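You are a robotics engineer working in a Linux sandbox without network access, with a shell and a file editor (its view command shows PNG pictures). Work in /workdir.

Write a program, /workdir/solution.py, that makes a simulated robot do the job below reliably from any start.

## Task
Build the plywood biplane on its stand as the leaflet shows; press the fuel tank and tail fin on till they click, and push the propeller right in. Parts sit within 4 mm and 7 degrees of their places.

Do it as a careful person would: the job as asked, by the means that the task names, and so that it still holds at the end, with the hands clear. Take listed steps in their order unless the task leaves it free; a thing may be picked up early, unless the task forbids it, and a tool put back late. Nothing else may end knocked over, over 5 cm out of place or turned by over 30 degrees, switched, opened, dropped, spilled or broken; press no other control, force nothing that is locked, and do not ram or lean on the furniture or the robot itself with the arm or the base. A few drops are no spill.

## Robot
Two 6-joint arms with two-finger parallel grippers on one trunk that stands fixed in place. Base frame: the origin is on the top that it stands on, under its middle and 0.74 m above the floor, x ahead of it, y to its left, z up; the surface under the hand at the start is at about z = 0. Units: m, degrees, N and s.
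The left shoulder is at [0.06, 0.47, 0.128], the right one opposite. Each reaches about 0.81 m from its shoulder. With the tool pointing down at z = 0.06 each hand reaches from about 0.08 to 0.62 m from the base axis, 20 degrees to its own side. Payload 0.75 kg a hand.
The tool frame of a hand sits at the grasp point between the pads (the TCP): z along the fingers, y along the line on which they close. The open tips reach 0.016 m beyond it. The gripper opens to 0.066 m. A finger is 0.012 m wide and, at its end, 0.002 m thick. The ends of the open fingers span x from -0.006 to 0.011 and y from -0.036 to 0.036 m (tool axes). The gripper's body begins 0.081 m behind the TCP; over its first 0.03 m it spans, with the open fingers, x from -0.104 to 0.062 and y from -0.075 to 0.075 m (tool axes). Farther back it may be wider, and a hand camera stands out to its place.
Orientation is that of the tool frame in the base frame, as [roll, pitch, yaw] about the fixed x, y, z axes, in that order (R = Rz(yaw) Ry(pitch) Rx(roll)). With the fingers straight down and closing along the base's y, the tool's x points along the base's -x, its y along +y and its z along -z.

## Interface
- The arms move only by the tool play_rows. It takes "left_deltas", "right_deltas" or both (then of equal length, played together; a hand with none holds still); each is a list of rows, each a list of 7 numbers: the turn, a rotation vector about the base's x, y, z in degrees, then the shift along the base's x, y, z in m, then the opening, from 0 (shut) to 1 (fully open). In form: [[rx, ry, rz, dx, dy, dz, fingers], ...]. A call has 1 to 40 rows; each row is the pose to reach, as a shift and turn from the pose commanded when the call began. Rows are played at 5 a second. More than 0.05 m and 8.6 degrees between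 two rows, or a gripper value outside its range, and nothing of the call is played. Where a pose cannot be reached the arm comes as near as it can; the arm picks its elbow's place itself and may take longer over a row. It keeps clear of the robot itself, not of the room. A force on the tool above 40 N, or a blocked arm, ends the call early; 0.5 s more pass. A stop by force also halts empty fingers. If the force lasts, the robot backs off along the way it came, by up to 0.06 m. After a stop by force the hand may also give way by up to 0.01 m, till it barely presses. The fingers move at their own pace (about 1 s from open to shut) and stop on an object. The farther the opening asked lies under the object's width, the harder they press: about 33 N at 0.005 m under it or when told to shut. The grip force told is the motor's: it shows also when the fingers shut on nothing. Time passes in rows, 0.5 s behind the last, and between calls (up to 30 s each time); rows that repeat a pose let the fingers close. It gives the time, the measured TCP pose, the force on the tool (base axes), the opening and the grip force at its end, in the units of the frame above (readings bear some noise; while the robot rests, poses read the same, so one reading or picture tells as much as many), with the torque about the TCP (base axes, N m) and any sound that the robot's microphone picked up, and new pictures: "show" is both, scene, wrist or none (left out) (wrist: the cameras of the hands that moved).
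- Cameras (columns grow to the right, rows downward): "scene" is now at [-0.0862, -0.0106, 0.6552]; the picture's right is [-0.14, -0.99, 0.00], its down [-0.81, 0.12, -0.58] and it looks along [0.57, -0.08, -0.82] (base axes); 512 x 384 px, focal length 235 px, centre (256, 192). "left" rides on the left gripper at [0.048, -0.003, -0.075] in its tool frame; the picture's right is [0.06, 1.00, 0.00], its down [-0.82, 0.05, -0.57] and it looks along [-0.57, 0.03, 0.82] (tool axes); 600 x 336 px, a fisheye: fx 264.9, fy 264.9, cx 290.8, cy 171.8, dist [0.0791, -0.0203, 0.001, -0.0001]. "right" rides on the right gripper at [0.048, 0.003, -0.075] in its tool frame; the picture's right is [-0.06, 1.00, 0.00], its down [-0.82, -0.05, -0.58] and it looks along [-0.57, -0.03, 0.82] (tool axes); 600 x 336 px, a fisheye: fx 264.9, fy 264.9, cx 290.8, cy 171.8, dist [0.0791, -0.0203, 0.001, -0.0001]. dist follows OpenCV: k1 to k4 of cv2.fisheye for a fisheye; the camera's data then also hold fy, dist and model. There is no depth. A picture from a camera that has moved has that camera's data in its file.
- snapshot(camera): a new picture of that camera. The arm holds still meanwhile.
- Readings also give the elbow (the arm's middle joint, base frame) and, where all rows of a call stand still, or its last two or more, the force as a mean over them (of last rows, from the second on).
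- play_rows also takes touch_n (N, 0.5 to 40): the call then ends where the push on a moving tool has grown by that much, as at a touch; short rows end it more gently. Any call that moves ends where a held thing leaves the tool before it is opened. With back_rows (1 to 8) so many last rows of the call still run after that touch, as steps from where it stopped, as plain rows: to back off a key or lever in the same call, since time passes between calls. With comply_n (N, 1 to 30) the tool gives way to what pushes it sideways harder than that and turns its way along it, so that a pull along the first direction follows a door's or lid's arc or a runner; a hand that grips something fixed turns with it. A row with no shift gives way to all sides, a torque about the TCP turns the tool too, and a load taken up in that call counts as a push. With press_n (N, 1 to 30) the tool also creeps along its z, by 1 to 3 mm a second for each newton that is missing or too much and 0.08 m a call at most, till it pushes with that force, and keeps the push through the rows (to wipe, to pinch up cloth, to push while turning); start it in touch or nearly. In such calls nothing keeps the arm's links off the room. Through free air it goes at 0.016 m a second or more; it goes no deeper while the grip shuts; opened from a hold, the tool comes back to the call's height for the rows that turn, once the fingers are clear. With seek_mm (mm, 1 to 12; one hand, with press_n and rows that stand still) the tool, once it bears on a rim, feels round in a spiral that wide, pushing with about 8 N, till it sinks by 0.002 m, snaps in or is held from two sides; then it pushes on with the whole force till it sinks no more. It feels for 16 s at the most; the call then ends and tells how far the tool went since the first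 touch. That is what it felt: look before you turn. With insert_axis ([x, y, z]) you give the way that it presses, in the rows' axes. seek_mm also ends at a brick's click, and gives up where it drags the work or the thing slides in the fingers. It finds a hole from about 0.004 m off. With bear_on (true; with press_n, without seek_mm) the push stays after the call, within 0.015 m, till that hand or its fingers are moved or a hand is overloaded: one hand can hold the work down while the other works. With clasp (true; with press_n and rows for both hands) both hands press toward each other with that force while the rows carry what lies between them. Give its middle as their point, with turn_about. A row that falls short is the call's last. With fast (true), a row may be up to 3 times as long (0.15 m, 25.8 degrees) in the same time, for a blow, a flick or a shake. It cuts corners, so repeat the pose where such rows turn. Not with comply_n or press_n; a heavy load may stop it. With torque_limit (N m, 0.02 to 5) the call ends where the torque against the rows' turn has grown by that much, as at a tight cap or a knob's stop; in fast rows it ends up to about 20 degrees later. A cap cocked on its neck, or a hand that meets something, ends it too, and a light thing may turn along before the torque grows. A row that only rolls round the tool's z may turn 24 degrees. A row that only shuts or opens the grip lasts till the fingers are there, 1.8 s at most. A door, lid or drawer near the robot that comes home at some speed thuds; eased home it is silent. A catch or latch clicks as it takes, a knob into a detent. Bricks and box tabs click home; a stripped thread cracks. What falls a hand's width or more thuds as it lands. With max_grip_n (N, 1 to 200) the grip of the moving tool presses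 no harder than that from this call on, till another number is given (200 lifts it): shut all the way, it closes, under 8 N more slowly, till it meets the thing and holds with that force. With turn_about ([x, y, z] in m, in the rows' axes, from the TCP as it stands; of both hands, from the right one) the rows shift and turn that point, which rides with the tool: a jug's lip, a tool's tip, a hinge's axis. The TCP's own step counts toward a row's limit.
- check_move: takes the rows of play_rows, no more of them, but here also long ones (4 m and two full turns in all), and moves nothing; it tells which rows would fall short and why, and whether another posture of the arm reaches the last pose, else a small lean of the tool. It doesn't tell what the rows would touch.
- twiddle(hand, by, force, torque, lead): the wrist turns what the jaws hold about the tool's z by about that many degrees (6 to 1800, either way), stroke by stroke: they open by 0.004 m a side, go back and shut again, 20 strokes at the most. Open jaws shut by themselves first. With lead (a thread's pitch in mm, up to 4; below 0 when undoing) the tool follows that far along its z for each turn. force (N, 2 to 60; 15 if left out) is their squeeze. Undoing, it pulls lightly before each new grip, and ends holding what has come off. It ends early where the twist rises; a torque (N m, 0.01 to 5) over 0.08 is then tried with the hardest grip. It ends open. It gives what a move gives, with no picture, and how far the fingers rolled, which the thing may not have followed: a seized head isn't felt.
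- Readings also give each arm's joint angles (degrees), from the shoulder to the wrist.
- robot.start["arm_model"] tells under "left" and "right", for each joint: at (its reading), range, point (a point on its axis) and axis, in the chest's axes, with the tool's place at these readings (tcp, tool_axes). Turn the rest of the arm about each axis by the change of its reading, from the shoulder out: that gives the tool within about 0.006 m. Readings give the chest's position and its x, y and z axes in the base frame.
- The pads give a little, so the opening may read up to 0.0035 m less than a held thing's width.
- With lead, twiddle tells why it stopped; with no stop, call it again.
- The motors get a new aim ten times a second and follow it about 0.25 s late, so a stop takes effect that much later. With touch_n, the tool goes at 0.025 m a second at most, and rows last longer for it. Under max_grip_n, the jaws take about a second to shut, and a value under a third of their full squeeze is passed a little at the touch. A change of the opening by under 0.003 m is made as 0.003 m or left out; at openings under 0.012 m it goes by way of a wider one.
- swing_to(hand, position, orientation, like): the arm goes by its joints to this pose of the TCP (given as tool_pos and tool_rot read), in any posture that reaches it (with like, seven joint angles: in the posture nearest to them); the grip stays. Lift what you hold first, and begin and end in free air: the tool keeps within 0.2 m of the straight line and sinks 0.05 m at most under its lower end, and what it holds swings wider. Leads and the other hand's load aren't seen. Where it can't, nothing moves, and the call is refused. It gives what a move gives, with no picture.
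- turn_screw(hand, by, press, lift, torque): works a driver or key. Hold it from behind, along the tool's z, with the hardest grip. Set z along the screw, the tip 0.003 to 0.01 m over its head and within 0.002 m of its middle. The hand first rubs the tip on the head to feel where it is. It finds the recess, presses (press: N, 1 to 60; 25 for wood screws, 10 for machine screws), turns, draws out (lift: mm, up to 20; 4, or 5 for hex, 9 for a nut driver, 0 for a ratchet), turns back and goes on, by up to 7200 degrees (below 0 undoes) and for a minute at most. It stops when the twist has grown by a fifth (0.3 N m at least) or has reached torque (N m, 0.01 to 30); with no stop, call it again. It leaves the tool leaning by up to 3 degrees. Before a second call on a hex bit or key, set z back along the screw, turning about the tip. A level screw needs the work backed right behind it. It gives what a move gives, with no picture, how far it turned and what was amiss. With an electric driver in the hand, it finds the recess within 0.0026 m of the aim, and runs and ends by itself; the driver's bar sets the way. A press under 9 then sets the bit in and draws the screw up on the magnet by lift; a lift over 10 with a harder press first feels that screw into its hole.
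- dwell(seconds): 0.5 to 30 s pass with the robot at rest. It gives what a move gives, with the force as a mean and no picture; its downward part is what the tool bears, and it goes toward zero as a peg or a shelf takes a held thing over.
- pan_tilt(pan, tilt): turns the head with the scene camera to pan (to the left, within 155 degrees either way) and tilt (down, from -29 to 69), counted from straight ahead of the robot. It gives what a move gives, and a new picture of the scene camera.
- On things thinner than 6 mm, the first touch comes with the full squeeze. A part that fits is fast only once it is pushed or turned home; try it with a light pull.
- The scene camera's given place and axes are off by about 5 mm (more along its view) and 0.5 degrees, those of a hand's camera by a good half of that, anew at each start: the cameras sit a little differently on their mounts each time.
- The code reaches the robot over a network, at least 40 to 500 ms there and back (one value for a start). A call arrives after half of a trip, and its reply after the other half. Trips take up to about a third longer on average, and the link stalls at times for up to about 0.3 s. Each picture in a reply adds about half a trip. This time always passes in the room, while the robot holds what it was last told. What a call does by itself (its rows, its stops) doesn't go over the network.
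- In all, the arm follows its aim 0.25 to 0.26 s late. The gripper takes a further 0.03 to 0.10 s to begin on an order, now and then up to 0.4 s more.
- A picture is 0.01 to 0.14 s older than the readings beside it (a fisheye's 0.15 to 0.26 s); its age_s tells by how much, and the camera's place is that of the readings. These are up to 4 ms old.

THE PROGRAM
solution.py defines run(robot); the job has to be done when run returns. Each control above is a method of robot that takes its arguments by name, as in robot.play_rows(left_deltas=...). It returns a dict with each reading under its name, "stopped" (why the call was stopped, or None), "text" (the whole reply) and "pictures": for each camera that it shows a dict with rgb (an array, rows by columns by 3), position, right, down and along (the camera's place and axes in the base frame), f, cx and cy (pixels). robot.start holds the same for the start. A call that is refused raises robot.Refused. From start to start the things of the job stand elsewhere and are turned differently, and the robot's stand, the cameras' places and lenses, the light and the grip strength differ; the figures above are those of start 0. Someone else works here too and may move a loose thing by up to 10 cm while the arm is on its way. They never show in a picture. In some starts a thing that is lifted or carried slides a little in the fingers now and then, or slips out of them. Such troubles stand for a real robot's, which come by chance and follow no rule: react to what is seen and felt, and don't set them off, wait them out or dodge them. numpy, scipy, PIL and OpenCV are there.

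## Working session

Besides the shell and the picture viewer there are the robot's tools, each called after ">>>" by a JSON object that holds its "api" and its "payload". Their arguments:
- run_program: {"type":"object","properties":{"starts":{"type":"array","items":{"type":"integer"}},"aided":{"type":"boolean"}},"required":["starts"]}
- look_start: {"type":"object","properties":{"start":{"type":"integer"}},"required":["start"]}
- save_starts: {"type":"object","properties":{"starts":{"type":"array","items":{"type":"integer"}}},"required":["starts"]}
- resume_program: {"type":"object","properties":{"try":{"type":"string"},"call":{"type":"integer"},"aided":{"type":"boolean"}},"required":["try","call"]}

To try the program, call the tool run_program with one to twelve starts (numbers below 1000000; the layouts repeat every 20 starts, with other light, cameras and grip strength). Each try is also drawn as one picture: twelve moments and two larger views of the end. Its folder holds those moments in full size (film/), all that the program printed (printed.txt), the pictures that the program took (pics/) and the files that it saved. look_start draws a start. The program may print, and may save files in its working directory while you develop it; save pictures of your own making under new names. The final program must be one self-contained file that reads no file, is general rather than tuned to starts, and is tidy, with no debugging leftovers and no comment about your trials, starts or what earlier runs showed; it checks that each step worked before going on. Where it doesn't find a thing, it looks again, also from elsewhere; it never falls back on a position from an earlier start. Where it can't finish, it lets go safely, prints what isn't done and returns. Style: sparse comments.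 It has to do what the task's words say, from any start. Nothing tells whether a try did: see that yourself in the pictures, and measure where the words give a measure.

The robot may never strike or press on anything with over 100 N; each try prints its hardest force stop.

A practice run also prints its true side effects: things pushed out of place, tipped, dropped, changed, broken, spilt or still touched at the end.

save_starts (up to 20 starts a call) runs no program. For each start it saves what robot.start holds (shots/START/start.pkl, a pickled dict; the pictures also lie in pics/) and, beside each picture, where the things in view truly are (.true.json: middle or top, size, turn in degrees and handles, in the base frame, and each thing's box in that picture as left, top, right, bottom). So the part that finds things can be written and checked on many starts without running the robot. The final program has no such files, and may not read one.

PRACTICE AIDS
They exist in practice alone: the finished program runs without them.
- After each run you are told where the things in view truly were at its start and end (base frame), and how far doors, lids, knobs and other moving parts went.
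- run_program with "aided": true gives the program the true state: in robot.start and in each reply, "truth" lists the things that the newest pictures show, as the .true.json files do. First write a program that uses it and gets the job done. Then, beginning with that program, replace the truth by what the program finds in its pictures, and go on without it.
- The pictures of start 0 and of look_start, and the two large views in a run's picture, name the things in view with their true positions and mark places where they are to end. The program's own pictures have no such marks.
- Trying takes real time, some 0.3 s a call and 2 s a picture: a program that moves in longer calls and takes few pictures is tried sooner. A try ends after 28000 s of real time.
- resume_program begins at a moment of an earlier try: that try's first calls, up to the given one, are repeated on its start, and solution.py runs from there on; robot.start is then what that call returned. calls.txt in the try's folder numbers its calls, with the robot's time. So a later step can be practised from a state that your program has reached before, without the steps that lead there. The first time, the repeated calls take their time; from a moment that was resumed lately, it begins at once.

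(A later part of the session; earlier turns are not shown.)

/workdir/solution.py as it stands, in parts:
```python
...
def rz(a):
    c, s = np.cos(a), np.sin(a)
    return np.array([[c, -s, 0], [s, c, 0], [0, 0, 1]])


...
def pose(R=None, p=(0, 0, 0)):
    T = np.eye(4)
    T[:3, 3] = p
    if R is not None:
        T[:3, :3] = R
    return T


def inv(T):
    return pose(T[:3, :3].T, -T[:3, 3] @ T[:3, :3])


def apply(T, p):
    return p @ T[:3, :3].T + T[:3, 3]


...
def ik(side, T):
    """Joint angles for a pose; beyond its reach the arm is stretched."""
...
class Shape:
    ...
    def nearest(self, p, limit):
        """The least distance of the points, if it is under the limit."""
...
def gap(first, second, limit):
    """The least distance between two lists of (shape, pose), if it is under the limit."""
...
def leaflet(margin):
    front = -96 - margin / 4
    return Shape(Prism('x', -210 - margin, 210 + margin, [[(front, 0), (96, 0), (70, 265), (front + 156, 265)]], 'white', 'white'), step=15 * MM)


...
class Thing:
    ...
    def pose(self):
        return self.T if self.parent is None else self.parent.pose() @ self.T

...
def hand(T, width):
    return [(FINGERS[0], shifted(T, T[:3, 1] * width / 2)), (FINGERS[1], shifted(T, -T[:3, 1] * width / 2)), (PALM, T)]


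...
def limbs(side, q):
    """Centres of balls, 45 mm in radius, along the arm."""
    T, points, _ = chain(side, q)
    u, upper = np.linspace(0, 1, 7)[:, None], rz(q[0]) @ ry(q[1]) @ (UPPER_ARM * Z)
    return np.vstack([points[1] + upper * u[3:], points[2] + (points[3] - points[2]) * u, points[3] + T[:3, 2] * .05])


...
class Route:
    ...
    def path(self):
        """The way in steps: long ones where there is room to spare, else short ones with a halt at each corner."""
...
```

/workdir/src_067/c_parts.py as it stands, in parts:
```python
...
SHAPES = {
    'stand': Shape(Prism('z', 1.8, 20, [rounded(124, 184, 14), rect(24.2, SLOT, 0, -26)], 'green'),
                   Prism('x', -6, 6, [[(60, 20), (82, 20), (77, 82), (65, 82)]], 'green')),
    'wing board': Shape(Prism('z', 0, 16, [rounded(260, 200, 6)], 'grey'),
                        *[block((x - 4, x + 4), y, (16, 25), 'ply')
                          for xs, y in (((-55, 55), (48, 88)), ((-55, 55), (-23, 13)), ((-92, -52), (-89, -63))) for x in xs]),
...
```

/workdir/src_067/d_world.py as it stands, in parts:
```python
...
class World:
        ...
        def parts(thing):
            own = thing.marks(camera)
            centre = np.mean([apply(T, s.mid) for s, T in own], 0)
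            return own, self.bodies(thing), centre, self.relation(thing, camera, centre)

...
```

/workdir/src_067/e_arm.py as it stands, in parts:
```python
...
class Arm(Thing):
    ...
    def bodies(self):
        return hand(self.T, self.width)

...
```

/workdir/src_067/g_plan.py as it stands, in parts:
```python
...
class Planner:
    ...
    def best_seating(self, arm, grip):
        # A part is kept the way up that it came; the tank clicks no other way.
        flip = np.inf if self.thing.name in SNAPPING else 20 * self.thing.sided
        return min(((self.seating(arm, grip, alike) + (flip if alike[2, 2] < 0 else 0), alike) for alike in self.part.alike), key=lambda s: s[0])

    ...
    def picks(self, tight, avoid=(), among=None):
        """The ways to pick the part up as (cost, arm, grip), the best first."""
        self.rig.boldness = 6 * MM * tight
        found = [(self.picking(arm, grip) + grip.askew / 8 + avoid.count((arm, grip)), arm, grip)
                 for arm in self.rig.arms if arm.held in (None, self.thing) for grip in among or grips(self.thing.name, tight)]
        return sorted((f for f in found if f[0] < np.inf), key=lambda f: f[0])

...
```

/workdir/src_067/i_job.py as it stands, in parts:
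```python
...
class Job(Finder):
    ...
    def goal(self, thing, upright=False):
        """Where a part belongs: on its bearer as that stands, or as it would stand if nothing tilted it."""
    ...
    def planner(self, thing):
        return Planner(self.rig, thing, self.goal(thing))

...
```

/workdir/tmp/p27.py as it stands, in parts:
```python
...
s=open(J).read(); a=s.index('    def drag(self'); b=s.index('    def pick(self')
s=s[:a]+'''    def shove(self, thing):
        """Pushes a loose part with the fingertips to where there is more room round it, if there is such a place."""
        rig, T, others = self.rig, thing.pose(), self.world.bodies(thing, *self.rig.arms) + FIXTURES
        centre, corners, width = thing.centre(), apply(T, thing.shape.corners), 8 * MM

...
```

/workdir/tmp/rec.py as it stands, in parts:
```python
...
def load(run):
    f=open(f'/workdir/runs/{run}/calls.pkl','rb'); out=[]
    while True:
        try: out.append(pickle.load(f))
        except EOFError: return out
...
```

View /workdir/tmp/o.png

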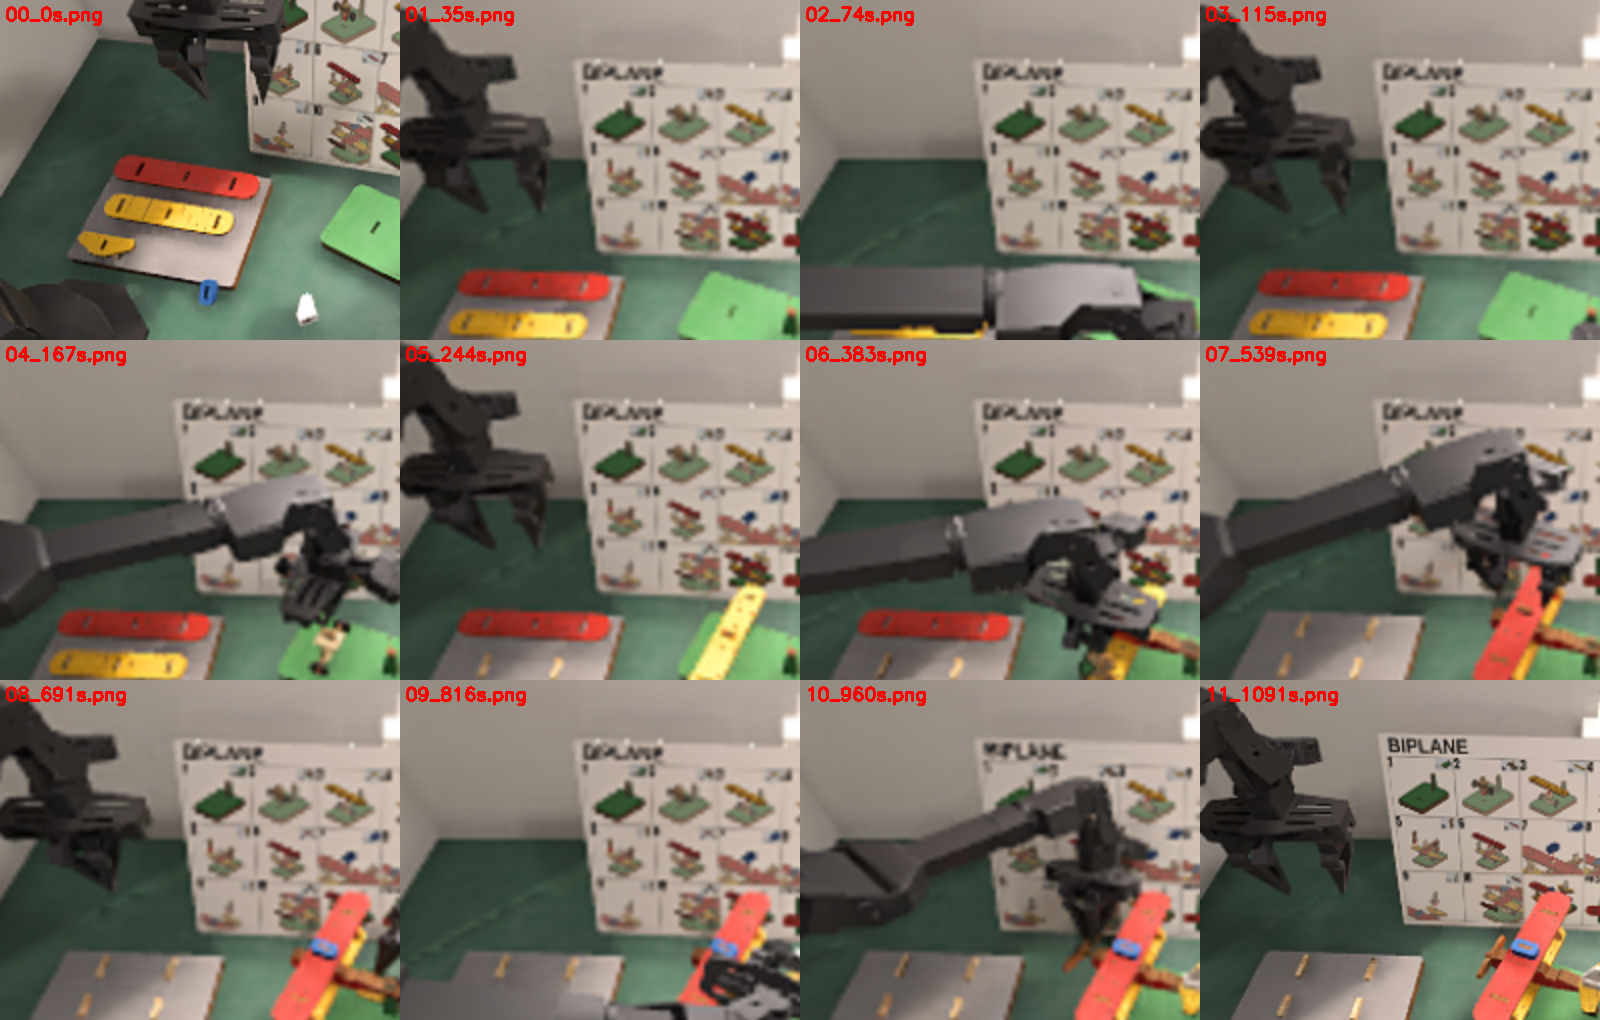

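```bash
cd /workdir; export OMP_NUM_THREADS=1; awk '$2>880' runs/071_start482/calls.txt | awk '{printf "%s %s %s; ",$1,$2,substr($4,1,5)}'; echo; python3 - <<'E'
import json,glob,sys,numpy as np
sys.path.insert(0,'/workdir')
import solution as S
d='runs/071_start482/'
L=S.pose(S.rz(-93*S.DEG),(0.524,0.098,0))
leaf=S.leaflet(0)
cam={'left':(np.array([0.048,-0.003,-0.075]),np.array([[0.06,1,0],[-.82,.05,-.57],[-.57,.03,.82]]).T),'right':(np.array([0.048,0.003,-0.075]),np.array([[-0.06,1,0],[-.82,-.05,-.58],[-.57,-.03,.82]]).T)}
for f in sorted(glob.glob(d+'pics/*.json'))[-45:]:
    j=json.load(open(f)); side=f.split('_')[-1][:-5]
    if side=='scene': continue
    R=np.c_[j['right'],j['down'],j['along']]; p,Rc=cam[side]; u,_,v=np.linalg.svd(R@Rc.T); Rt=u@v
    T=S.pose(Rt,np.array(j['position'])-Rt@p)
    q=S.ik(side,T); balls=S.limbs(side,q)
    print(f.split('/')[-1],np.round(T[:3,3],3),'z',np.round(Rt[:,2],2),'gap hand %.0f'%(1e3*S.gap(S.hand(T,.066),[(leaf,L)],.1)),'arm %.0f'%(1e3*(leaf.nearest(S.apply(S.inv(L),balls),.2)-.045)))
E
grep -n "leaflet" src/*.py
```

```text
412 881.0 play_; 413 881.1 snaps; 414 883.8 play_; 415 883.9 snaps; 416 887.7 play_; 417 890.5 play_; 418 892.1 play_; 419 893.3 play_; 420 896.1 play_; 421 896.2 snaps; 422 902.2 play_; 423 902.3 snaps; 424 903.9 play_; 425 909.5 play_; 426 909.5 snaps; 427 912.4 play_; 428 912.5 snaps; 429 916.4 play_; 430 919.2 play_; 431 920.6 play_; 432 921.8 play_; 433 923.8 play_; 434 925.2 play_; 435 927.8 play_; 436 933.1 play_; 437 933.2 snaps; 438 940.6 play_; 439 940.6 snaps; 440 943.4 play_; 441 943.4 snaps; 442 947.0 play_; 443 947.1 snaps; 444 950.3 play_; 445 950.4 snaps; 446 953.4 play_; 447 953.5 snaps; 448 956.7 play_; 449 960.5 play_; 450 960.5 snaps; 451 963.4 play_; 452 963.5 snaps; 453 966.3 play_;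 454 966.4 snaps; 455 969.2 play_; 456 969.3 snaps; 457 972.9 play_; 458 973.0 snaps; 459 975.8 play_; 460 975.9 snaps; 461 979.2 play_; 462 979.3 snaps; 463 982.5 play_; 464 986.3 play_; 465 986.4 snaps; 466 989.9 play_; 467 990.0 snaps; 468 995.8 play_; 469 995.9 snaps; 470 999.2 play_; 471 1000.6 play_; 472 1003.2 play_; 473 1003.2 snaps; 474 1008.7 play_; 475 1010.9 play_; 476 1010.9 snaps; 477 1016.6 play_; 478 1021.0 play_; 479 1022.8 play_; 480 1022.9 snaps; 481 1027.6 play_; 482 1032.2 play_; 483 1032.3 snaps; 484 1037.0 play_; 485 1039.0 play_; 486 1043.7 play_; 487 1043.7 snaps; 488 1046.6 play_; 489 1046.7 snaps; 490 1050.5 play_; 491 1053.3 play_; 492 1054.7 play_; 493 1056.1 play_; 494 1058.7 play_; 495 1061.6 play_; 496 1064.3 play_; 497 1064.3 snaps; 498 1068.3 play_; 499 1072.9 play_; 500 1073.0 snaps; 501 1081.7 play_; 502 1081.8 snaps; 503 1084.7 play_; 504 1084.8 snaps; 505 1091.3 play_; 
421_left.json [0.181 0.167 0.034] z [-0.72 -0.43 -0.55] gap hand 96 arm 124
427_left.json [0.189 0.16  0.047] z [-0.72 -0.42 -0.55] gap hand 97 arm 122
430_left.json [ 0.266 -0.005  0.16 ] z [ 0.79 -0.22 -0.57] gap hand 100 arm 155
432_left.json [ 0.263 -0.006  0.13 ] z [ 0.79 -0.21 -0.57] gap hand 100 arm 155
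434_left.json [ 0.264 -0.005  0.12 ] z [ 0.79 -0.21 -0.58] gap hand 100 arm 155
436_left.json [ 0.265 -0.005  0.121] z [ 0.79 -0.21 -0.57] gap hand 100 arm 155
439_left.json [ 0.267 -0.004  0.12 ] z [ 0.79 -0.22 -0.58] gap hand 100 arm 155
441_left.json [ 0.271 -0.005  0.12 ] z [ 0.79 -0.21 -0.57] gap hand 100 arm 155
443_left.json [ 0.274 -0.006  0.12 ] z [ 0.78 -0.19 -0.6 ] gap hand 100 arm 155
445_left.json [ 0.278 -0.005  0.118] z [ 0.77 -0.16 -0.61] gap hand 100 arm 155
447_left.json [ 0.276 -0.004  0.111] z [ 0.64 -0.17 -0.75] gap hand 100 arm 155
453_left.json [0.249 0.004 0.134] z [ 0.68 -0.19 -0.71] gap hand 100 arm 155
458_right.json [ 0.24  -0.38   0.115] z [ 0.08  0.26 -0.96] gap hand 100 arm 155
461_right.json [ 0.319 -0.354  0.084] z [-0.7  -0.02 -0.72] gap hand 100 arm 155
463_right.json [ 0.301 -0.354  0.063] z [-0.7  -0.03 -0.71] gap hand 100 arm 155
469_right.json [ 0.284 -0.354  0.084] z [-0.71 -0.03 -0.71] gap hand 100 arm 155
471_right.json [ 0.181 -0.218  0.108] z [-0.45  0.55 -0.7 ] gap hand 100 arm 155
474_left.json [ 0.194 -0.116  0.14 ] z [-0.43 -0.44 -0.79] gap hand 100 arm 155
477_left.json [ 0.183 -0.131  0.118] z [-0.44 -0.43 -0.79] gap hand 100 arm 155
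486_left.json [ 0.172 -0.142  0.096] z [-0.44 -0.42 -0.79] gap hand 100 arm 155
488_left.json [0.378 0.174 0.092] z [-0.31  0.06 -0.95] gap hand 5 arm 79
490_left.json [0.37  0.156 0.097] z [-0.4   0.13 -0.91] gap hand 6 arm 73
492_left.json [0.368 0.146 0.098] z [-0.44  0.13 -0.89] gap hand 4 arm 68
494_left.json [0.369 0.144 0.096] z [-0.48  0.1  -0.87] gap hand 0 arm 61
496_left.json [0.368 0.144 0.093] z [-0.49  0.1  -0.87] gap hand -2 arm 58
500_left.json [0.369 0.138 0.091] z [-0.49  0.09 -0.87] gap hand -3 arm 56
502_left.json [0.37  0.136 0.093] z [-0.49  0.11 -0.87] gap hand -4 arm 55
504_left.json [0.373 0.133 0.093] z [-0.49  0.13 -0.86] gap hand -6 arm 53
506_left.json [0.377 0.13  0.093] z [-0.5   0.15 -0.85] gap hand -11 arm 46
508_left.json [0.378 0.143 0.095] z [-0.48  0.24 -0.84] gap hand -14 arm 49
510_left.json [0.373 0.16  0.099] z [-0.37  0.25 -0.9 ] gap hand 3 arm 74
512_left.json [0.37  0.15  0.099] z [-0.36  0.25 -0.9 ] gap hand 6 arm 77
515_left.json [0.364 0.146 0.1  ] z [-0.36  0.25 -0.9 ] gap hand 11 arm 82
517_left.json [0.363 0.138 0.095] z [-0.39  0.16 -0.91] gap hand 7 arm 78
519_left.json [0.358 0.126 0.095] z [-0.38  0.16 -0.91] gap hand 12 arm 84
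523_left.json [0.37  0.117 0.135] z [-0.38  0.17 -0.91] gap hand 20 arm 92
526_left.json [0.346 0.177 0.146] z [-0.17 -0.47 -0.87] gap hand 98 arm 151
531_right.json [ 0.245 -0.062  0.143] z [ 0.26  0.45 -0.85] gap hand 100 arm 155
534_left.json [0.177 0.119 0.11 ] z [ 0.65 -0.33 -0.69] gap hand 100 arm 155
538_right.json [ 0.271 -0.017  0.195] z [ 0.02  0.01 -1.  ] gap hand 100 arm 155
540_right.json [ 0.272 -0.018  0.165] z [ 0.01  0.   -1.  ] gap hand 100 arm 155
548_right.json [ 0.261 -0.032  0.163] z [ 0.14  0.23 -0.96] gap hand 100 arm 155
552_left.json [0.178 0.12  0.109] z [ 0.65 -0.32 -0.69] gap hand 100 arm 155
554_left.json [0.345 0.182 0.148] z [-0.17 -0.47 -0.87] gap hand 99 arm 153
556_left.json [0.271 0.151 0.154] z [-0.28 -0.41 -0.87] gap hand 100 arm 155
src/c_parts.py:34:def leaflet(margin):
src/c_parts.py:60:    'leaflet': leaflet(16),
src/d_world.py:212:        return self.bodies() if self.name != 'leaflet' else []
src/h_find.py:170:        self.stand, self.leaflet, self.parts = self.furniture['stand'], self.missing('leaflet'), [self.missing(name) for name in STEPS]
src/h_find.py:223:        self.find_leaflet(picture)
src/h_find.py:236:    def find_leaflet(self, picture):
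src/h_find.py:237:        """The leaflet stands at the far side, often against the light, and shows by its edges alone."""
src/h_find.py:238:        doubt, others = spread(np.array([20, 35, .1]), np.array([.02, .02, 5])), self.world.bodies(self.leaflet) + FEET
src/h_find.py:239:        shape, guesses = leaflet(0), [pose(rz(-np.pi / 2), (x, y, 0)) for x in (.5, .55, .6, .65) for y in (-.2, -.1, 0, .1, .2)]
src/h_find.py:243:            self.leaflet.T, self.leaflet.found = nudged(T, fit.motion), True
src/h_find.py:266:            if all(t.found for t in (*self.furniture.values(), self.leaflet)):
```

```bash
cd /workdir; sed -n 120,269p src/g_plan.py; sed -n 232,247p src/h_find.py; ls runs | grep -E "start(2|22|42|62|82|102|122|142|162|182|202|222|242|262|282|302|322|342|362|382|402|442|462|482)$"; ls runs/068_start462 runs/068_start442 | head -60 | tr '\n' ' '; cat tmp/t80.py
```

```text
            # A loose part that seems sunk into what it lies on is taken to lie on top.
            above = min(apply(self.start, thing.shape.corners), key=lambda corner: corner[2]) + 4 * MM * Z
            self.start = shifted(self.start, max(4 * MM - cast(self.obstacles, above, -Z[None])[0][0], 0) * Z)

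    def cramp(self, arm, poses, width, least):
        room = .008
        for T in poses:
            room = self.rig.room(arm, ik(arm.side, T), self.obstacles, room, width)
            if room < least - self.slack:
                return np.inf
        return (1 - room / .008) ** 2 * 2

    def picking(self, arm, grip):
        T = self.start @ grip.T
        cost = np.inf if T[2, 2] > .05 else strain(arm, [T, backed(T, .05), shifted(T, .04 * Z)]) * .6 + (1 + T[2, 2]) * 1.5
        if cost == np.inf:
            return cost
        if self.thing.parent in (None, *self.rig.arms):
            T = grounded(self.thing.name, self.start, grip, 2 * MM)
        return cost + self.cramp(arm, [T, backed(T, .02), backed(T, .05)], grip.opening, 1.2 * MM)

    def blinded(self, arm, grip, poses):
        """The cost of something coming close to the camera, or between it and the part."""
        eyes = np.array([apply(T, arm.camera.T[:3, 3]) for T in poses])
        cost = 7 * (1 - min(shape.nearest(apply(inv(B), eyes), .04) for shape, B in self.obstacles) / .04)
        for eye, T in zip(eyes, poses) if cost else ():
            rays = apply(T @ inv(grip.T), self.thing.shape.skin[::7]) - eye
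            cost += 8 * (cast(self.obstacles, eye - 4 * MM * Z, rays / norm(rays, axis=1)[:, None])[0] < .05).mean()
        return cost

    def surroundings(self):
        points = np.vstack([apply(B, shape.skin) for shape, B in self.obstacles])
        points = points[norm(points - apply(self.goal @ self.part.mouth, self.part.depth * Z), axis=1) < .035]
        return points[::len(points) // 40 + 1]

    def hidden(self, arm, T, width):
        """The share of what lies round the joint that is behind the fingers or outside the picture."""
        view = T @ arm.camera.T
        far = norm(self.surroundings - view[:3, 3], axis=1)
        rays = (self.surroundings - view[:3, 3]) / far[:, None]
        outside = (abs(rays @ view[:3, :2]) > [.82, .55]).any(1)
        return (outside | (cast(hand(T, width)[:2], view[:3, 3], rays, False)[0] < far)).sum() / max(len(far), 1)

    def corners(self, arm, grip, goal):
        entry = goal @ pose(p=self.part.out * self.part.depth)
        found = []
        for corner in CORNERS:
            T = entry @ tilted(self.part, corner, 1) @ grip.T
            # Feeling forward on the top tab, or upward on the nose, would lever the model out of its joints.
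            risky = corner[1] > 0 and self.thing.name in ('upper wing', 'tank', 'propeller')
            cost = strain(arm, [T, goal @ grip.T, shifted(T, goal[:3, :3] @ self.part.out * .02)]) + 4 * risky
            if cost < np.inf:
                found.append((cost + self.cramp(arm, [T], grip.width, 2 * MM) + self.blinded(arm, grip, [T, goal @ grip.T]), corner))
        return sorted((f for f in found if f[0] < np.inf), key=lambda f: f[0])

    def seating(self, arm, grip, alike):
        """The cost of fitting the part with this grip, turned as one of its likes."""
        T = self.goal @ alike @ grip.T
        if T[2, 2] > .05 or strain(arm, [T, backed(T, .04)]) == np.inf:
            return np.inf
        hovering = shifted(T, self.goal[:3, :3] @ self.part.out * (self.part.depth + 4 * MM))
        cost = grip.cost + (1 + T[2, 2]) * 3 + 10 * max(self.hidden(arm, hovering, grip.width) - .3, 0)
        cost += self.cramp(arm, [T], grip.width + 5 * MM, .5 * MM)
        cost += cost < np.inf and self.cramp(arm, [backed(T, .015), backed(T, .04)], grip.width + 10 * MM, 2 * MM)
        corners = self.corners(arm, Grip(alike @ grip.T, grip.width, 0), self.goal) if cost < np.inf else []
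        return cost + corners[0][0] + .2 * (4 - len(corners)) if corners else np.inf

    def best_seating(self, arm, grip):
        # A part is kept the way up that it came; the tank clicks no other way.
        flip = np.inf if self.thing.name in SNAPPING else 20 * self.thing.sided
        return min(((self.seating(arm, grip, alike) + (flip if alike[2, 2] < 0 else 0), alike) for alike in self.part.alike), key=lambda s: s[0])

    @staticmethod
    def apart(first, second):
        """Whether two hands can hold the part together, and come and go."""
        a, b = first.T, second.T
        if a[:3, 2] @ b[:3, 2] > .5:
            return False
        holding = hand(a, first.width), hand(b, second.width)
        moving = [hand(g.T, g.width + .012) + hand(backed(g.T, .02), g.width + .012) for g in (first, second)]
        return all(gap(x, y, .006) >= .005 for x, y in ((moving[0], holding[1]), (moving[1], holding[0])))

    def meeting(self, giver, first, second):
        """A pose of the part at which one hand can pass it to the other."""
        taker, rng = self.rig.other(giver), self.rig.rng
        across = unit(first.T[:3, 2] - second.T[:3, 2]) * (1 if giver.side == 'right' else -1)
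        base = turn(unit(np.cross(across, Y)) * np.arccos(np.clip(across @ Y, -1, 1)))
        middle, options = (first.T[:3, 3] + second.T[:3, 3]) / 2, []
        for _ in range(500):
            R = turn(rng.normal(size=3) * .35) @ ry(rng.uniform(-np.pi, np.pi)) @ base
            spot = rng.uniform([.12, -.25, .07], [.42, .25, .26])
            H = pose(R, spot - R @ middle)
            cost = strain(giver, [H @ first.T, backed(H @ first.T, .04)])
            cost += cost < np.inf and strain(taker, [H @ second.T, backed(H @ second.T, .05)])
            if cost < np.inf:
                options.append((cost * .5 + spot[2] * 6 + 1.5 * np.exp(-(norm(spot[:2] - self.goal[:2, 3]) / .13) ** 2), H))
        for cost, H in sorted(options, key=lambda o: o[0])[:60]:
            qs = [ik(giver.side, H @ first.T), ik(taker.side, H @ second.T)]
            if all(self.rig.room(arm, ik(arm.side, T), self.obstacles, .021, WIDEST, load, q) > .02 for arm, T, load, q in (
                    (giver, H @ first.T, (self.thing.shape, inv(first.T)), None), (giver, backed(H @ first.T, .05), None, qs[1]),
                    (taker, H @ second.T, None, None), (taker, backed(H @ second.T, .05), None, qs[0]))):
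                return cost, H
        return np.inf, None

    def picks(self, tight, avoid=(), among=None):
        """The ways to pick the part up as (cost, arm, grip), the best first."""
        self.rig.boldness = 6 * MM * tight
        found = [(self.picking(arm, grip) + grip.askew / 8 + avoid.count((arm, grip)), arm, grip)
                 for arm in self.rig.arms if arm.held in (None, self.thing) for grip in among or grips(self.thing.name, tight)]
        return sorted((f for f in found if f[0] < np.inf), key=lambda f: f[0])

    def pinches(self):
        """Some rough grips, wherever the fingers can span the part, as (arm, grip)."""
        skin, centre, found = apply(self.start, self.thing.shape.skin), self.thing.centre(), []
        for point, yaw in itertools.product([centre, *(.2 * centre + .8 * skin[::len(skin) // 24])], np.arange(0, 360, 15) * DEG):
            local = (skin - point) @ rz(yaw)
            halves = [local[abs(local[:, 0] - x) < 4 * MM] for x in (-4 * MM, 4 * MM)]
            if all(map(len, halves)):
                lows, highs = np.array([h.min(0) for h in halves]), np.array([h.max(0) for h in halves])
                span, skew = highs[:, 1].max() - lows[:, 1].min(), np.ptp(lows[:, 1]) + np.ptp(highs[:, 1])
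                middle = point + rz(yaw) @ [0, lows[:, 1].min() + span / 2, lows[:, 2].min() + 7 * MM]
                for arm, lean in itertools.product(self.rig.arms, range(-60, 61, 20)) if span < .057 else ():
                    T = pose(rz(yaw) @ DOWN @ ry(lean * DEG), middle) @ pose(p=-PAD)
                    cost = norm(middle - centre) / .01 + span / .02 + skew / .002 + abs(lean) / 30 + strain(arm, [T])
                    found.append((cost, arm, Grip(inv(self.start) @ T, span, 20, 9 * MM, 12)))
        return list(itertools.islice(((arm, grip) for _, arm, grip in sorted(found, key=lambda f: f[0]) if self.picking(arm, grip) < np.inf
                                      and gap(hand(grip.T, grip.opening), [(self.thing.shape, pose())], MM) >= MM), 12))

    def ends(self):
        found = [(self.best_seating(arm, grip)[0], arm, grip) for arm in self.rig.arms for grip in grips(self.thing.name)]
        return [f for f in found if f[0] < np.inf]

    def plan(self, starts):
        """The least cost from one of the starts on, and a list of (arm, grip, where that grip is taken)."""
        plans = [(cost + self.best_seating(arm, grip)[0], [(arm, grip, None)]) for cost, arm, grip in starts]
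        best = min(plans, key=lambda p: p[0], default=(np.inf, None))
        if best[0] > 7 and starts:
            pairs = sorted(((a[0] + b[0] + 3, a, b) for a in starts for b in self.ends if a[1] is not b[1]), key=lambda p: p[0])
            tried = 0
            for cost, (_, giver, first), (_, taker, second) in pairs[:1500]:
                if cost + 1.5 > best[0] or tried > 25:
                    break
                if self.apart(first, second):
                    tried += 1
                    extra, H = self.meeting(giver, first, second)
                    if cost + extra < best[0]:
                        best = cost + extra, [(giver, first, None), (taker, second, H)]
        return best if best[0] < np.inf else (np.inf, None)
                thing.found = found
            elif not found and self.fill(thing):
                search.update()

    def find_leaflet(self, picture):
        """The leaflet stands at the far side, often against the light, and shows by its edges alone."""
        doubt, others = spread(np.array([20, 35, .1]), np.array([.02, .02, 5])), self.world.bodies(self.leaflet) + FEET
        shape, guesses = leaflet(0), [pose(rz(-np.pi / 2), (x, y, 0)) for x in (.5, .55, .6, .65) for y in (-.2, -.1, 0, .1, .2)]
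        fits = [(Fit(picture, [(shape, T)], others, T[:3, 3], doubt), T) for T in guesses]
        fit, T = max(fits, key=lambda f: (f[0].support - .3) * f[0].count)
        if fit.support > .6 and (fit.support - .3) * fit.count > 45:
            self.leaflet.T, self.leaflet.found = nudged(T, fit.motion), True

    def overviews(self, points):
        """Pictures of the table from the head, unless that has made nothing out, and then from the free hands high up."""
        rig = self.rig
023_start2
024_start2
026_start22
032_start62
034_start102
035_start122
038_start182
039_start182
040_start202
046_start242
049_start282
054_start322
055_start322
056_start342
057_start342
058_start342
059_start362
061_start382
063_start402
065_start2
068_start442
068_start462
071_start482
runs/068_start442: calls.pkl calls.txt film film.png log.txt ov pics printed.txt solution.py state_0.pkl state_1.pkl state_10.pkl state_2.pkl state_3.pkl state_4.pkl state_5.pkl state_6.pkl state_7.pkl state_8.pkl state_9.pkl  runs/068_start462: calls.pkl calls.txt film film.png log.txt ov pics printed.txt solution.py state_0.pkl state_1.pkl state_10.pkl state_2.pkl state_3.pkl state_4.pkl state_5.pkl state_6.pkl state_7.pkl state_8.pkl state_9.pkl import sys,os,glob; sys.path[:0]=['/workdir/src','/workdir/tmp']
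from i_job import *
import i_job, d_world
from rec import *
np.set_printoptions(precision=1,suppress=True,linewidth=200)
run,k,stop=sys.argv[1],sys.argv[2],int(sys.argv[3])
R=Replay(run); R.n,job=pickle.load(open('/workdir/runs/%s/state_%s.pkl'%(run,k),'rb')); job.rig.robot=R
for t in job.world.things: t.shape=SHAPES.get(t.name,t.shape)
L=Rig.look
def look(s,arm,*f):
    p=job.propeller
    sd=np.sqrt(np.diag(job.world.cov[p.at,p.at]))*[1e3,1e3,1e3,57,57,57]
    r=L(s,arm,*f)
    print(R.n,'prior sd',sd,'misfit',np.array(job.misfit(p))*[1e3,1e3,57,57],'rel',between(inv(job.fuselage.place)@p.place,p.T)*[1e3,1e3,1e3,57,57,57],p.fit and '%.2f'%p.fit.support)
    if R.n>=stop: raise End
    return r
Rig.look=look
try:
    if k=='9': job.add(job.propeller)
    job.venture(job.true_up,job.fuselage)
    for thing in job.fin, job.tank: job.venture(job.secure,thing)
    job.trim(job.propeller)
    print('trimmed',R.n)
except End as e: print(R.n,e)
```

```bash
cd /workdir; export OMP_NUM_THREADS=1; cat > tmp/leafgap.py <<'E'
import json,glob,sys,numpy as np
sys.path.insert(0,'/workdir/src')
import i_job as S
LE={10:(576,-14,-89),11:(520,-42,-86),12:(591,94,-96),13:(562,-54,-92),14:(596,90,-83),15:(539,1,-96),16:(602,90,-88),17:(606,45,-89),18:(604,146,-93),19:(616,-34,-88),0:(534,-45,-93),1:(602,47,-93),2:(524,98,-93),3:(546,76,-92),4:(568,-5,-89),5:(585,51,-86),6:(598,67,-95),7:(596,88,-92),8:(584,-13,-80),9:(590,-80,-86)}
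leaf=S.leaflet(0)
cam={'left':(np.array([0.048,-0.003,-0.075]),np.array([[0.06,1,0],[-.82,.05,-.57],[-.57,.03,.82]]).T),'right':(np.array([0.048,0.003,-0.075]),np.array([[-0.06,1,0],[-.82,-.05,-.58],[-.57,-.03,.82]]).T)}
for d in sorted(sum((glob.glob('/workdir/runs/%s_start*'%a) for a in sys.argv[1:]),[]),key=lambda d:int(d.split('start')[1])%20):
    n=int(d.split('start')[1]); x,y,a=LE[n%20]; L=S.pose(S.rz(a*S.DEG),(x/1e3,y/1e3,0)); out=[]
    fs=sorted(glob.glob(d+'/pics/*.json'))
    for f in fs:
        j=json.load(open(f)); side=f.split('_')[-1][:-5]
        if side=='scene': continue
        R=np.c_[j['right'],j['down'],j['along']]; p,Rc=cam[side]; u,_,v=np.linalg.svd(R@Rc.T); Rt=u@v
        T=S.pose(Rt,np.array(j['position'])-Rt@p)
        out.append((round(1e3*S.gap(S.hand(T,.02),[(leaf,L)],.1)),f.split('/')[-1][:-5]))
    print(n%20,n,sorted(out)[:3],fs[-1].split('/')[-1][:3])
E
python3 tmp/leafgap.py 067 068 069 070 071 | awk '{s=$3; gsub(/[\[\(,]/,"",s); if (s+0<30) print}'
```

```text
2 442 [(1, '420_left'), (9, '422_left'), (10, '428_left')] 468
2 462 [(5, '484_left'), (14, '491_left'), (16, '486_left')] 514
2 482 [(-14, '508_left'), (-11, '506_left'), (-6, '504_left')] 556
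3 443 [(3, '597_right'), (10, '599_right'), (12, '601_right')] 649
3 463 [(1, '506_right'), (8, '509_right'), (11, '511_right')] 539
3 483 [(2, '489_right'), (8, '491_right'), (10, '493_right')] 529
9 449 [(18, '380_right'), (31, '372_right'), (34, '376_right')] 516
9 469 [(26, '418_left'), (29, '305_left'), (31, '302_left')] 614
12 432 [(7, '397_left'), (17, '392_left'), (25, '390_left')] 510
13 433 [(22, '481_right'), (32, '483_right'), (37, '485_right')] 519
13 473 [(19, '465_right'), (30, '467_right'), (34, '469_right')] 529
16 476 [(17, '510_right'), (25, '508_right'), (33, '317_right')] 832
18 438 [(15, '378_left'), (23, '376_left'), (24, '383_left')] 505
```

```bash
cd /workdir; export OMP_NUM_THREADS=1; cat > tmp/t90.py <<'E'
import sys,os,glob; sys.path[:0]=['/workdir/src','/workdir/tmp']
from i_job import *
from rec import *
np.set_printoptions(precision=2,suppress=True,linewidth=200)
for run in sys.argv[2:]:
    n,job=pickle.load(open('/workdir/runs/%s/state_%s.pkl'%(run,sys.argv[1]),'rb'))
    for t in job.world.things: t.shape=SHAPES.get(t.name,t.shape)
    th=job.parts[len(job.done)]; P=job.planner(th); print(run,th.name,'leaflet',job.leaflet.T[:3,3])
    for c,arm,g in sorted(P.ends,key=lambda e:e[0])[:10]:
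        T=P.goal@P.best_seating(arm,g)[1]@g.T
        print('  %.1f'%c,arm.side,'z',T[:3,2],'p',g.T[:3,3]*1e3,'gap %.0f'%(1e3*gap(hand(T,g.width),job.leaflet.bodies(),.1)))
    c,plan=P.plan(P.picks(False)); arm,g,_=plan[-1]; T=P.goal@P.best_seating(arm,g)[1]@g.T
    print('  plan %.1f'%c,len(plan),arm.side,T[:3,2],'gap %.0f'%(1e3*gap(hand(T,g.width),job.leaflet.bodies(),.1)))
E
python3 tmp/t90.py 9 068_start442 068_start462 068_start443
```

```text
068_start442 propeller leaflet [0.53 0.09 0.  ]
  0.8 left z [-0.23  0.1  -0.97] p [-25.97  -8.5   20.56] gap 29
  1.2 left z [ 0.01 -0.   -1.  ] p [-36.   -8.5  22. ] gap 49
  1.5 left z [ 0.25 -0.1  -0.96] p [25.97 -8.5  20.56] gap 100
  1.6 left z [ 0.25 -0.1  -0.96] p [-32.76  -8.5   22.63] gap 82
  1.8 left z [ 0.47 -0.2  -0.86] p [28.46 -8.5  18.39] gap 100
  1.9 left z [-0.23  0.1  -0.97] p [-38.97  -8.5   20.56] gap 18
  2.2 left z [ 0.01 -0.   -1.  ] p [36.  -8.5 22. ] gap 100
  2.3 left z [ 0.01 -0.   -1.  ] p [-23.   -8.5  22. ] gap 59
  2.4 left z [ 0.47 -0.2  -0.86] p [41.46 -8.5  18.39] gap 100
  2.5 left z [ 0.25 -0.1  -0.96] p [38.97 -8.5  20.56] gap 100
  plan 5.6 2 left [-0.23  0.1  -0.97] gap 29
068_start462 propeller leaflet [0.52 0.09 0.  ]
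  0.7 left z [-0.24  0.09 -0.97] p [-25.97  -8.5   20.56] gap 27
  1.2 left z [ 0. -0. -1.] p [-36.   -8.5  22. ] gap 46
  1.5 left z [ 0.24 -0.1  -0.97] p [25.97 -8.5  20.56] gap 100
  1.6 left z [ 0.47 -0.18 -0.86] p [28.46 -8.5  18.39] gap 100
  1.6 left z [ 0.24 -0.1  -0.97] p [-32.76  -8.5   22.63] gap 80
  2.0 left z [-0.24  0.09 -0.97] p [-38.97  -8.5   20.56] gap 16
  2.1 left z [ 0. -0. -1.] p [36.  -8.5 22. ] gap 100
  2.3 left z [ 0. -0. -1.] p [-23.   -8.5  22. ] gap 57
  2.5 left z [ 0.24 -0.1  -0.97] p [38.97 -8.5  20.56] gap 100
  2.6 left z [ 0.47 -0.18 -0.86] p [41.46 -8.5  18.39] gap 100
  plan 5.6 2 left [-0.24  0.09 -0.97] gap 27
068_start443 propeller leaflet [ 0.55  0.07 -0.  ]
  1.2 left z [ 0.01 -0.26 -0.97] p [25.97 -8.5  20.56] gap 71
  1.6 left z [ 0.02 -0.5  -0.87] p [28.46 -8.5  18.39] gap 69
  1.8 right z [-0.02  0.5  -0.87] p [-28.46  -8.5   18.39] gap 60
  2.0 left z [ 0.  0. -1.] p [36.  -8.5 22. ] gap 79
  2.3 left z [ 0.01 -0.26 -0.97] p [38.97 -8.5  20.56] gap 72
  2.3 left z [ 0.01 -0.26 -0.97] p [-32.76  -8.5   22.63] gap 69
  2.6 left z [ 0.02 -0.5  -0.87] p [41.46 -8.5  18.39] gap 68
  2.7 right z [-0.02  0.5  -0.87] p [-41.46  -8.5   18.39] gap 55
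  3.5 right z [-0.01  0.26 -0.97] p [-38.97  -8.5   20.56] gap 66
  3.6 left z [ 0.  0. -1.] p [23.  -8.5 22. ] gap 79
  plan 5.5 1 right [-0.02  0.5  -0.87] gap 63
```

```bash
cd /workdir; export OMP_NUM_THREADS=1; cp solution.py tmp/bundle_071.py; sed -n 104,122p src/g_plan.py; tail -50 runs/071_start481/calls.txt | awk '{printf "%s %s %s; ",$1,$2,substr($4,1,5)}'; echo; python3 - <<'E'
import json,glob,cv2,numpy as np
fs=sorted(glob.glob('runs/071_start481/pics/*.png'))[-12:]
ims=[]
for f in fs:
    im=cv2.resize(cv2.imread(f),(450,252)); cv2.putText(im,f.split('/')[-1],(5,20),0,.6,(0,255,255),2); ims.append(im)
cv2.imwrite('tmp/o.png',np.vstack([np.hstack(ims[i:i+3]) for i in range(0,12,3)]))
E
tail -25 runs/068_start441/log.txt | cut -c1-200; cat tmp/dev_solution.py | head -60
```

```text
    angles = np.where(part.size < 10 * MM, 10, 6) * corner * amount * DEG * (.7 if part is PARTS['upper wing'] else 1)
    pivot = part.mouth @ pose(p=np.r_[corner * part.size / 2, 0])
    return pivot @ pose(turn([-angles[1], angles[0], 0])) @ inv(pivot)


CORNERS = np.array([(1, 1), (-1, -1), (1, -1), (-1, 1)])


class Planner:
    """Chooses arms and grips that take a part from where it is to its place."""

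    def __init__(self, rig, thing, goal, obstacles=None):
        self.rig, self.thing, self.start, self.goal, self.part = rig, thing, thing.pose(), goal, PARTS[thing.name]
        self.obstacles = obstacles or rig.world.bodies(thing, *rig.arms)
        self.slack = 2.5 * MM * (thing.parent in rig.arms and not obstacles)
        if thing.parent is None:
            # A loose part that seems sunk into what it lies on is taken to lie on top.
            above = min(apply(self.start, thing.shape.corners), key=lambda corner: corner[2]) + 4 * MM * Z
            self.start = shifted(self.start, max(4 * MM - cast(self.obstacles, above, -Z[None])[0][0], 0) * Z)
389 844.2 play_; 390 844.4 snaps; 391 848.2 play_; 392 851.1 play_; 393 852.8 play_; 394 854.1 play_; 395 857.0 play_; 396 857.2 snaps; 397 864.5 play_; 398 864.7 snaps; 399 867.6 play_; 400 867.8 snaps; 401 871.3 play_; 402 871.5 snaps; 403 874.7 play_; 404 874.9 snaps; 405 878.0 play_; 406 878.2 snaps; 407 881.5 play_; 408 885.5 play_; 409 885.6 snaps; 410 889.4 play_; 411 889.6 snaps; 412 895.5 play_; 413 895.7 snaps; 414 899.1 play_; 415 901.1 play_; 416 903.8 play_; 417 904.0 snaps; 418 908.9 play_; 419 912.5 play_; 420 912.7 snaps; 421 916.7 play_; 422 920.5 play_; 423 922.8 play_; 424 923.0 snaps; 425 927.3 play_; 426 933.0 play_; 427 933.2 snaps; 428 939.1 play_; 429 943.7 play_; 430 943.9 snaps; 431 949.0 play_; 432 952.3 play_; 433 952.5 snaps; 434 955.4 play_; 435 955.6 snaps; 436 960.8 play_; 437 961.0 snaps; 438 965.9 play_; 
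423 0  > press propeller (0.3,)
425 0   look *stand:0.70/101 wing :1.00/75 fusel:1.00/45 under:0.84/23 lower:0.78/67 fusel:0.68/72 upper:0.81/151 tank:0.76/82 tailp:0.93/61 fin:0.88/40 *prope:0.88/129
428 0   look stand:0.66/107 wing :1.00/75 fusel:1.00/41 under:0.83/34 lower:0.93/89 fusel:0.69/90 upper:0.79/139 tank:0.69/88 tailp:0.80/55 fin:0.87/17 *prope:0.85/141
435 0   look stand:0.78/109 wing :0.96/126 fusel:0.95/52 under:0.79/26 lower:0.88/120 *fusel:0.84/54 strut:0.72/14 upper:0.79/151 tank:0.87/47 tailp:0.91/48 fin:0.75/33 *prope:0.92/109
435 0    misfit propeller [0.2 0.7 1.5 1.3]
437 0   look stand:0.80/142 wing :1.00/114 fusel:0.95/89 lower:0.96/95 *fusel:0.79/51 strut:0.74/19 upper:0.76/147 tank:0.82/34 tailp:0.33/12 *prope:0.91/114
437 0    misfit propeller [0.4 0.7 1.7 1.1]
437 0  audit propeller [ 1.6 -0.7 -0.5  1.9  1.2  1.8]
439 0   look stand:0.98/53 wing :0.98/57 fusel:1.00/70 *fusel:0.96/48 strut:0.91/16 upper:0.97/62 tailp:0.96/89 *fin:0.85/73
439 0    misfit fin [0.1 0.1 0.6 0. ]
439 0  audit fin [-2.  -0.4  0.6  0.9 -0.1  1.4]
439 0  audit tailplane [-2.1  0.1  0.3  1.2  0.3  1.6]
441 0   look stand:0.79/31 wing :0.99/37 fusel:0.96/76 lower:0.80/114 *fusel:0.75/70 strut:0.70/22 strut:0.92/33 upper:0.95/263 *tank:0.67/79 tailp:0.94/65 fin:0.77/42 prope:0.99/22
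441 0    misfit tank [0.1 0.5 0.4 0. ]
441 0  audit tank [ 0.6 -0.3  0.4  0.7 -0.1  1.4]
441 0  audit upper wing [ 0.3  0.2 -0.1  0.7  0.2  1. ]
441 0  audit strut [ 0.2 -1.3 -0.   0.  -0.8  1.4]
441 0  audit strut [ 0.7  1.4 -0.3  0.1  0.1  0.4]
441 0  audit fuselage [-0.3 -0.1  0.1  0.3  0.   1.4]
441 0  audit lower wing [ 0.5  0.1 -0.   0.6  0.1  1. ]
443 0   look *stand:0.79/155 wing :1.00/100 fusel:0.87/91 *under:0.65/135 lower:0.92/69 fusel:0.85/48 strut:0.54/26 upper:0.89/110 tailp:0.96/29 prope:0.81/113
443 0    misfit undercarriage [ 0.4 -0.1  0.5  0.4]
443 0  audit undercarriage [ 0.4  0.2 -0.1  0.2  0.3  0.4]
444 1065 END 10 un[ 0.4  0.2 -0.1] lo[ 0.5  0.2 -0.1] fu[-0.2 -0.1  0.1] st[ 0.7  1.5 -0.2] st[ 0.2 -1.2 -0.1] up[ 0.3  0.2 -0. ] ta[ 0.6 -0.3  0.4] ta[-2.1  0.1  0.2] fi[-2.  -0.4  0.6] pr[ 1.6 -0.7 
444 1065 cpu 67.550391008 5.993230014999952
import sys; sys.path[:0]=['/workdir/tmp']
from devjob import *
def run(robot):
    main(begin(robot))
```

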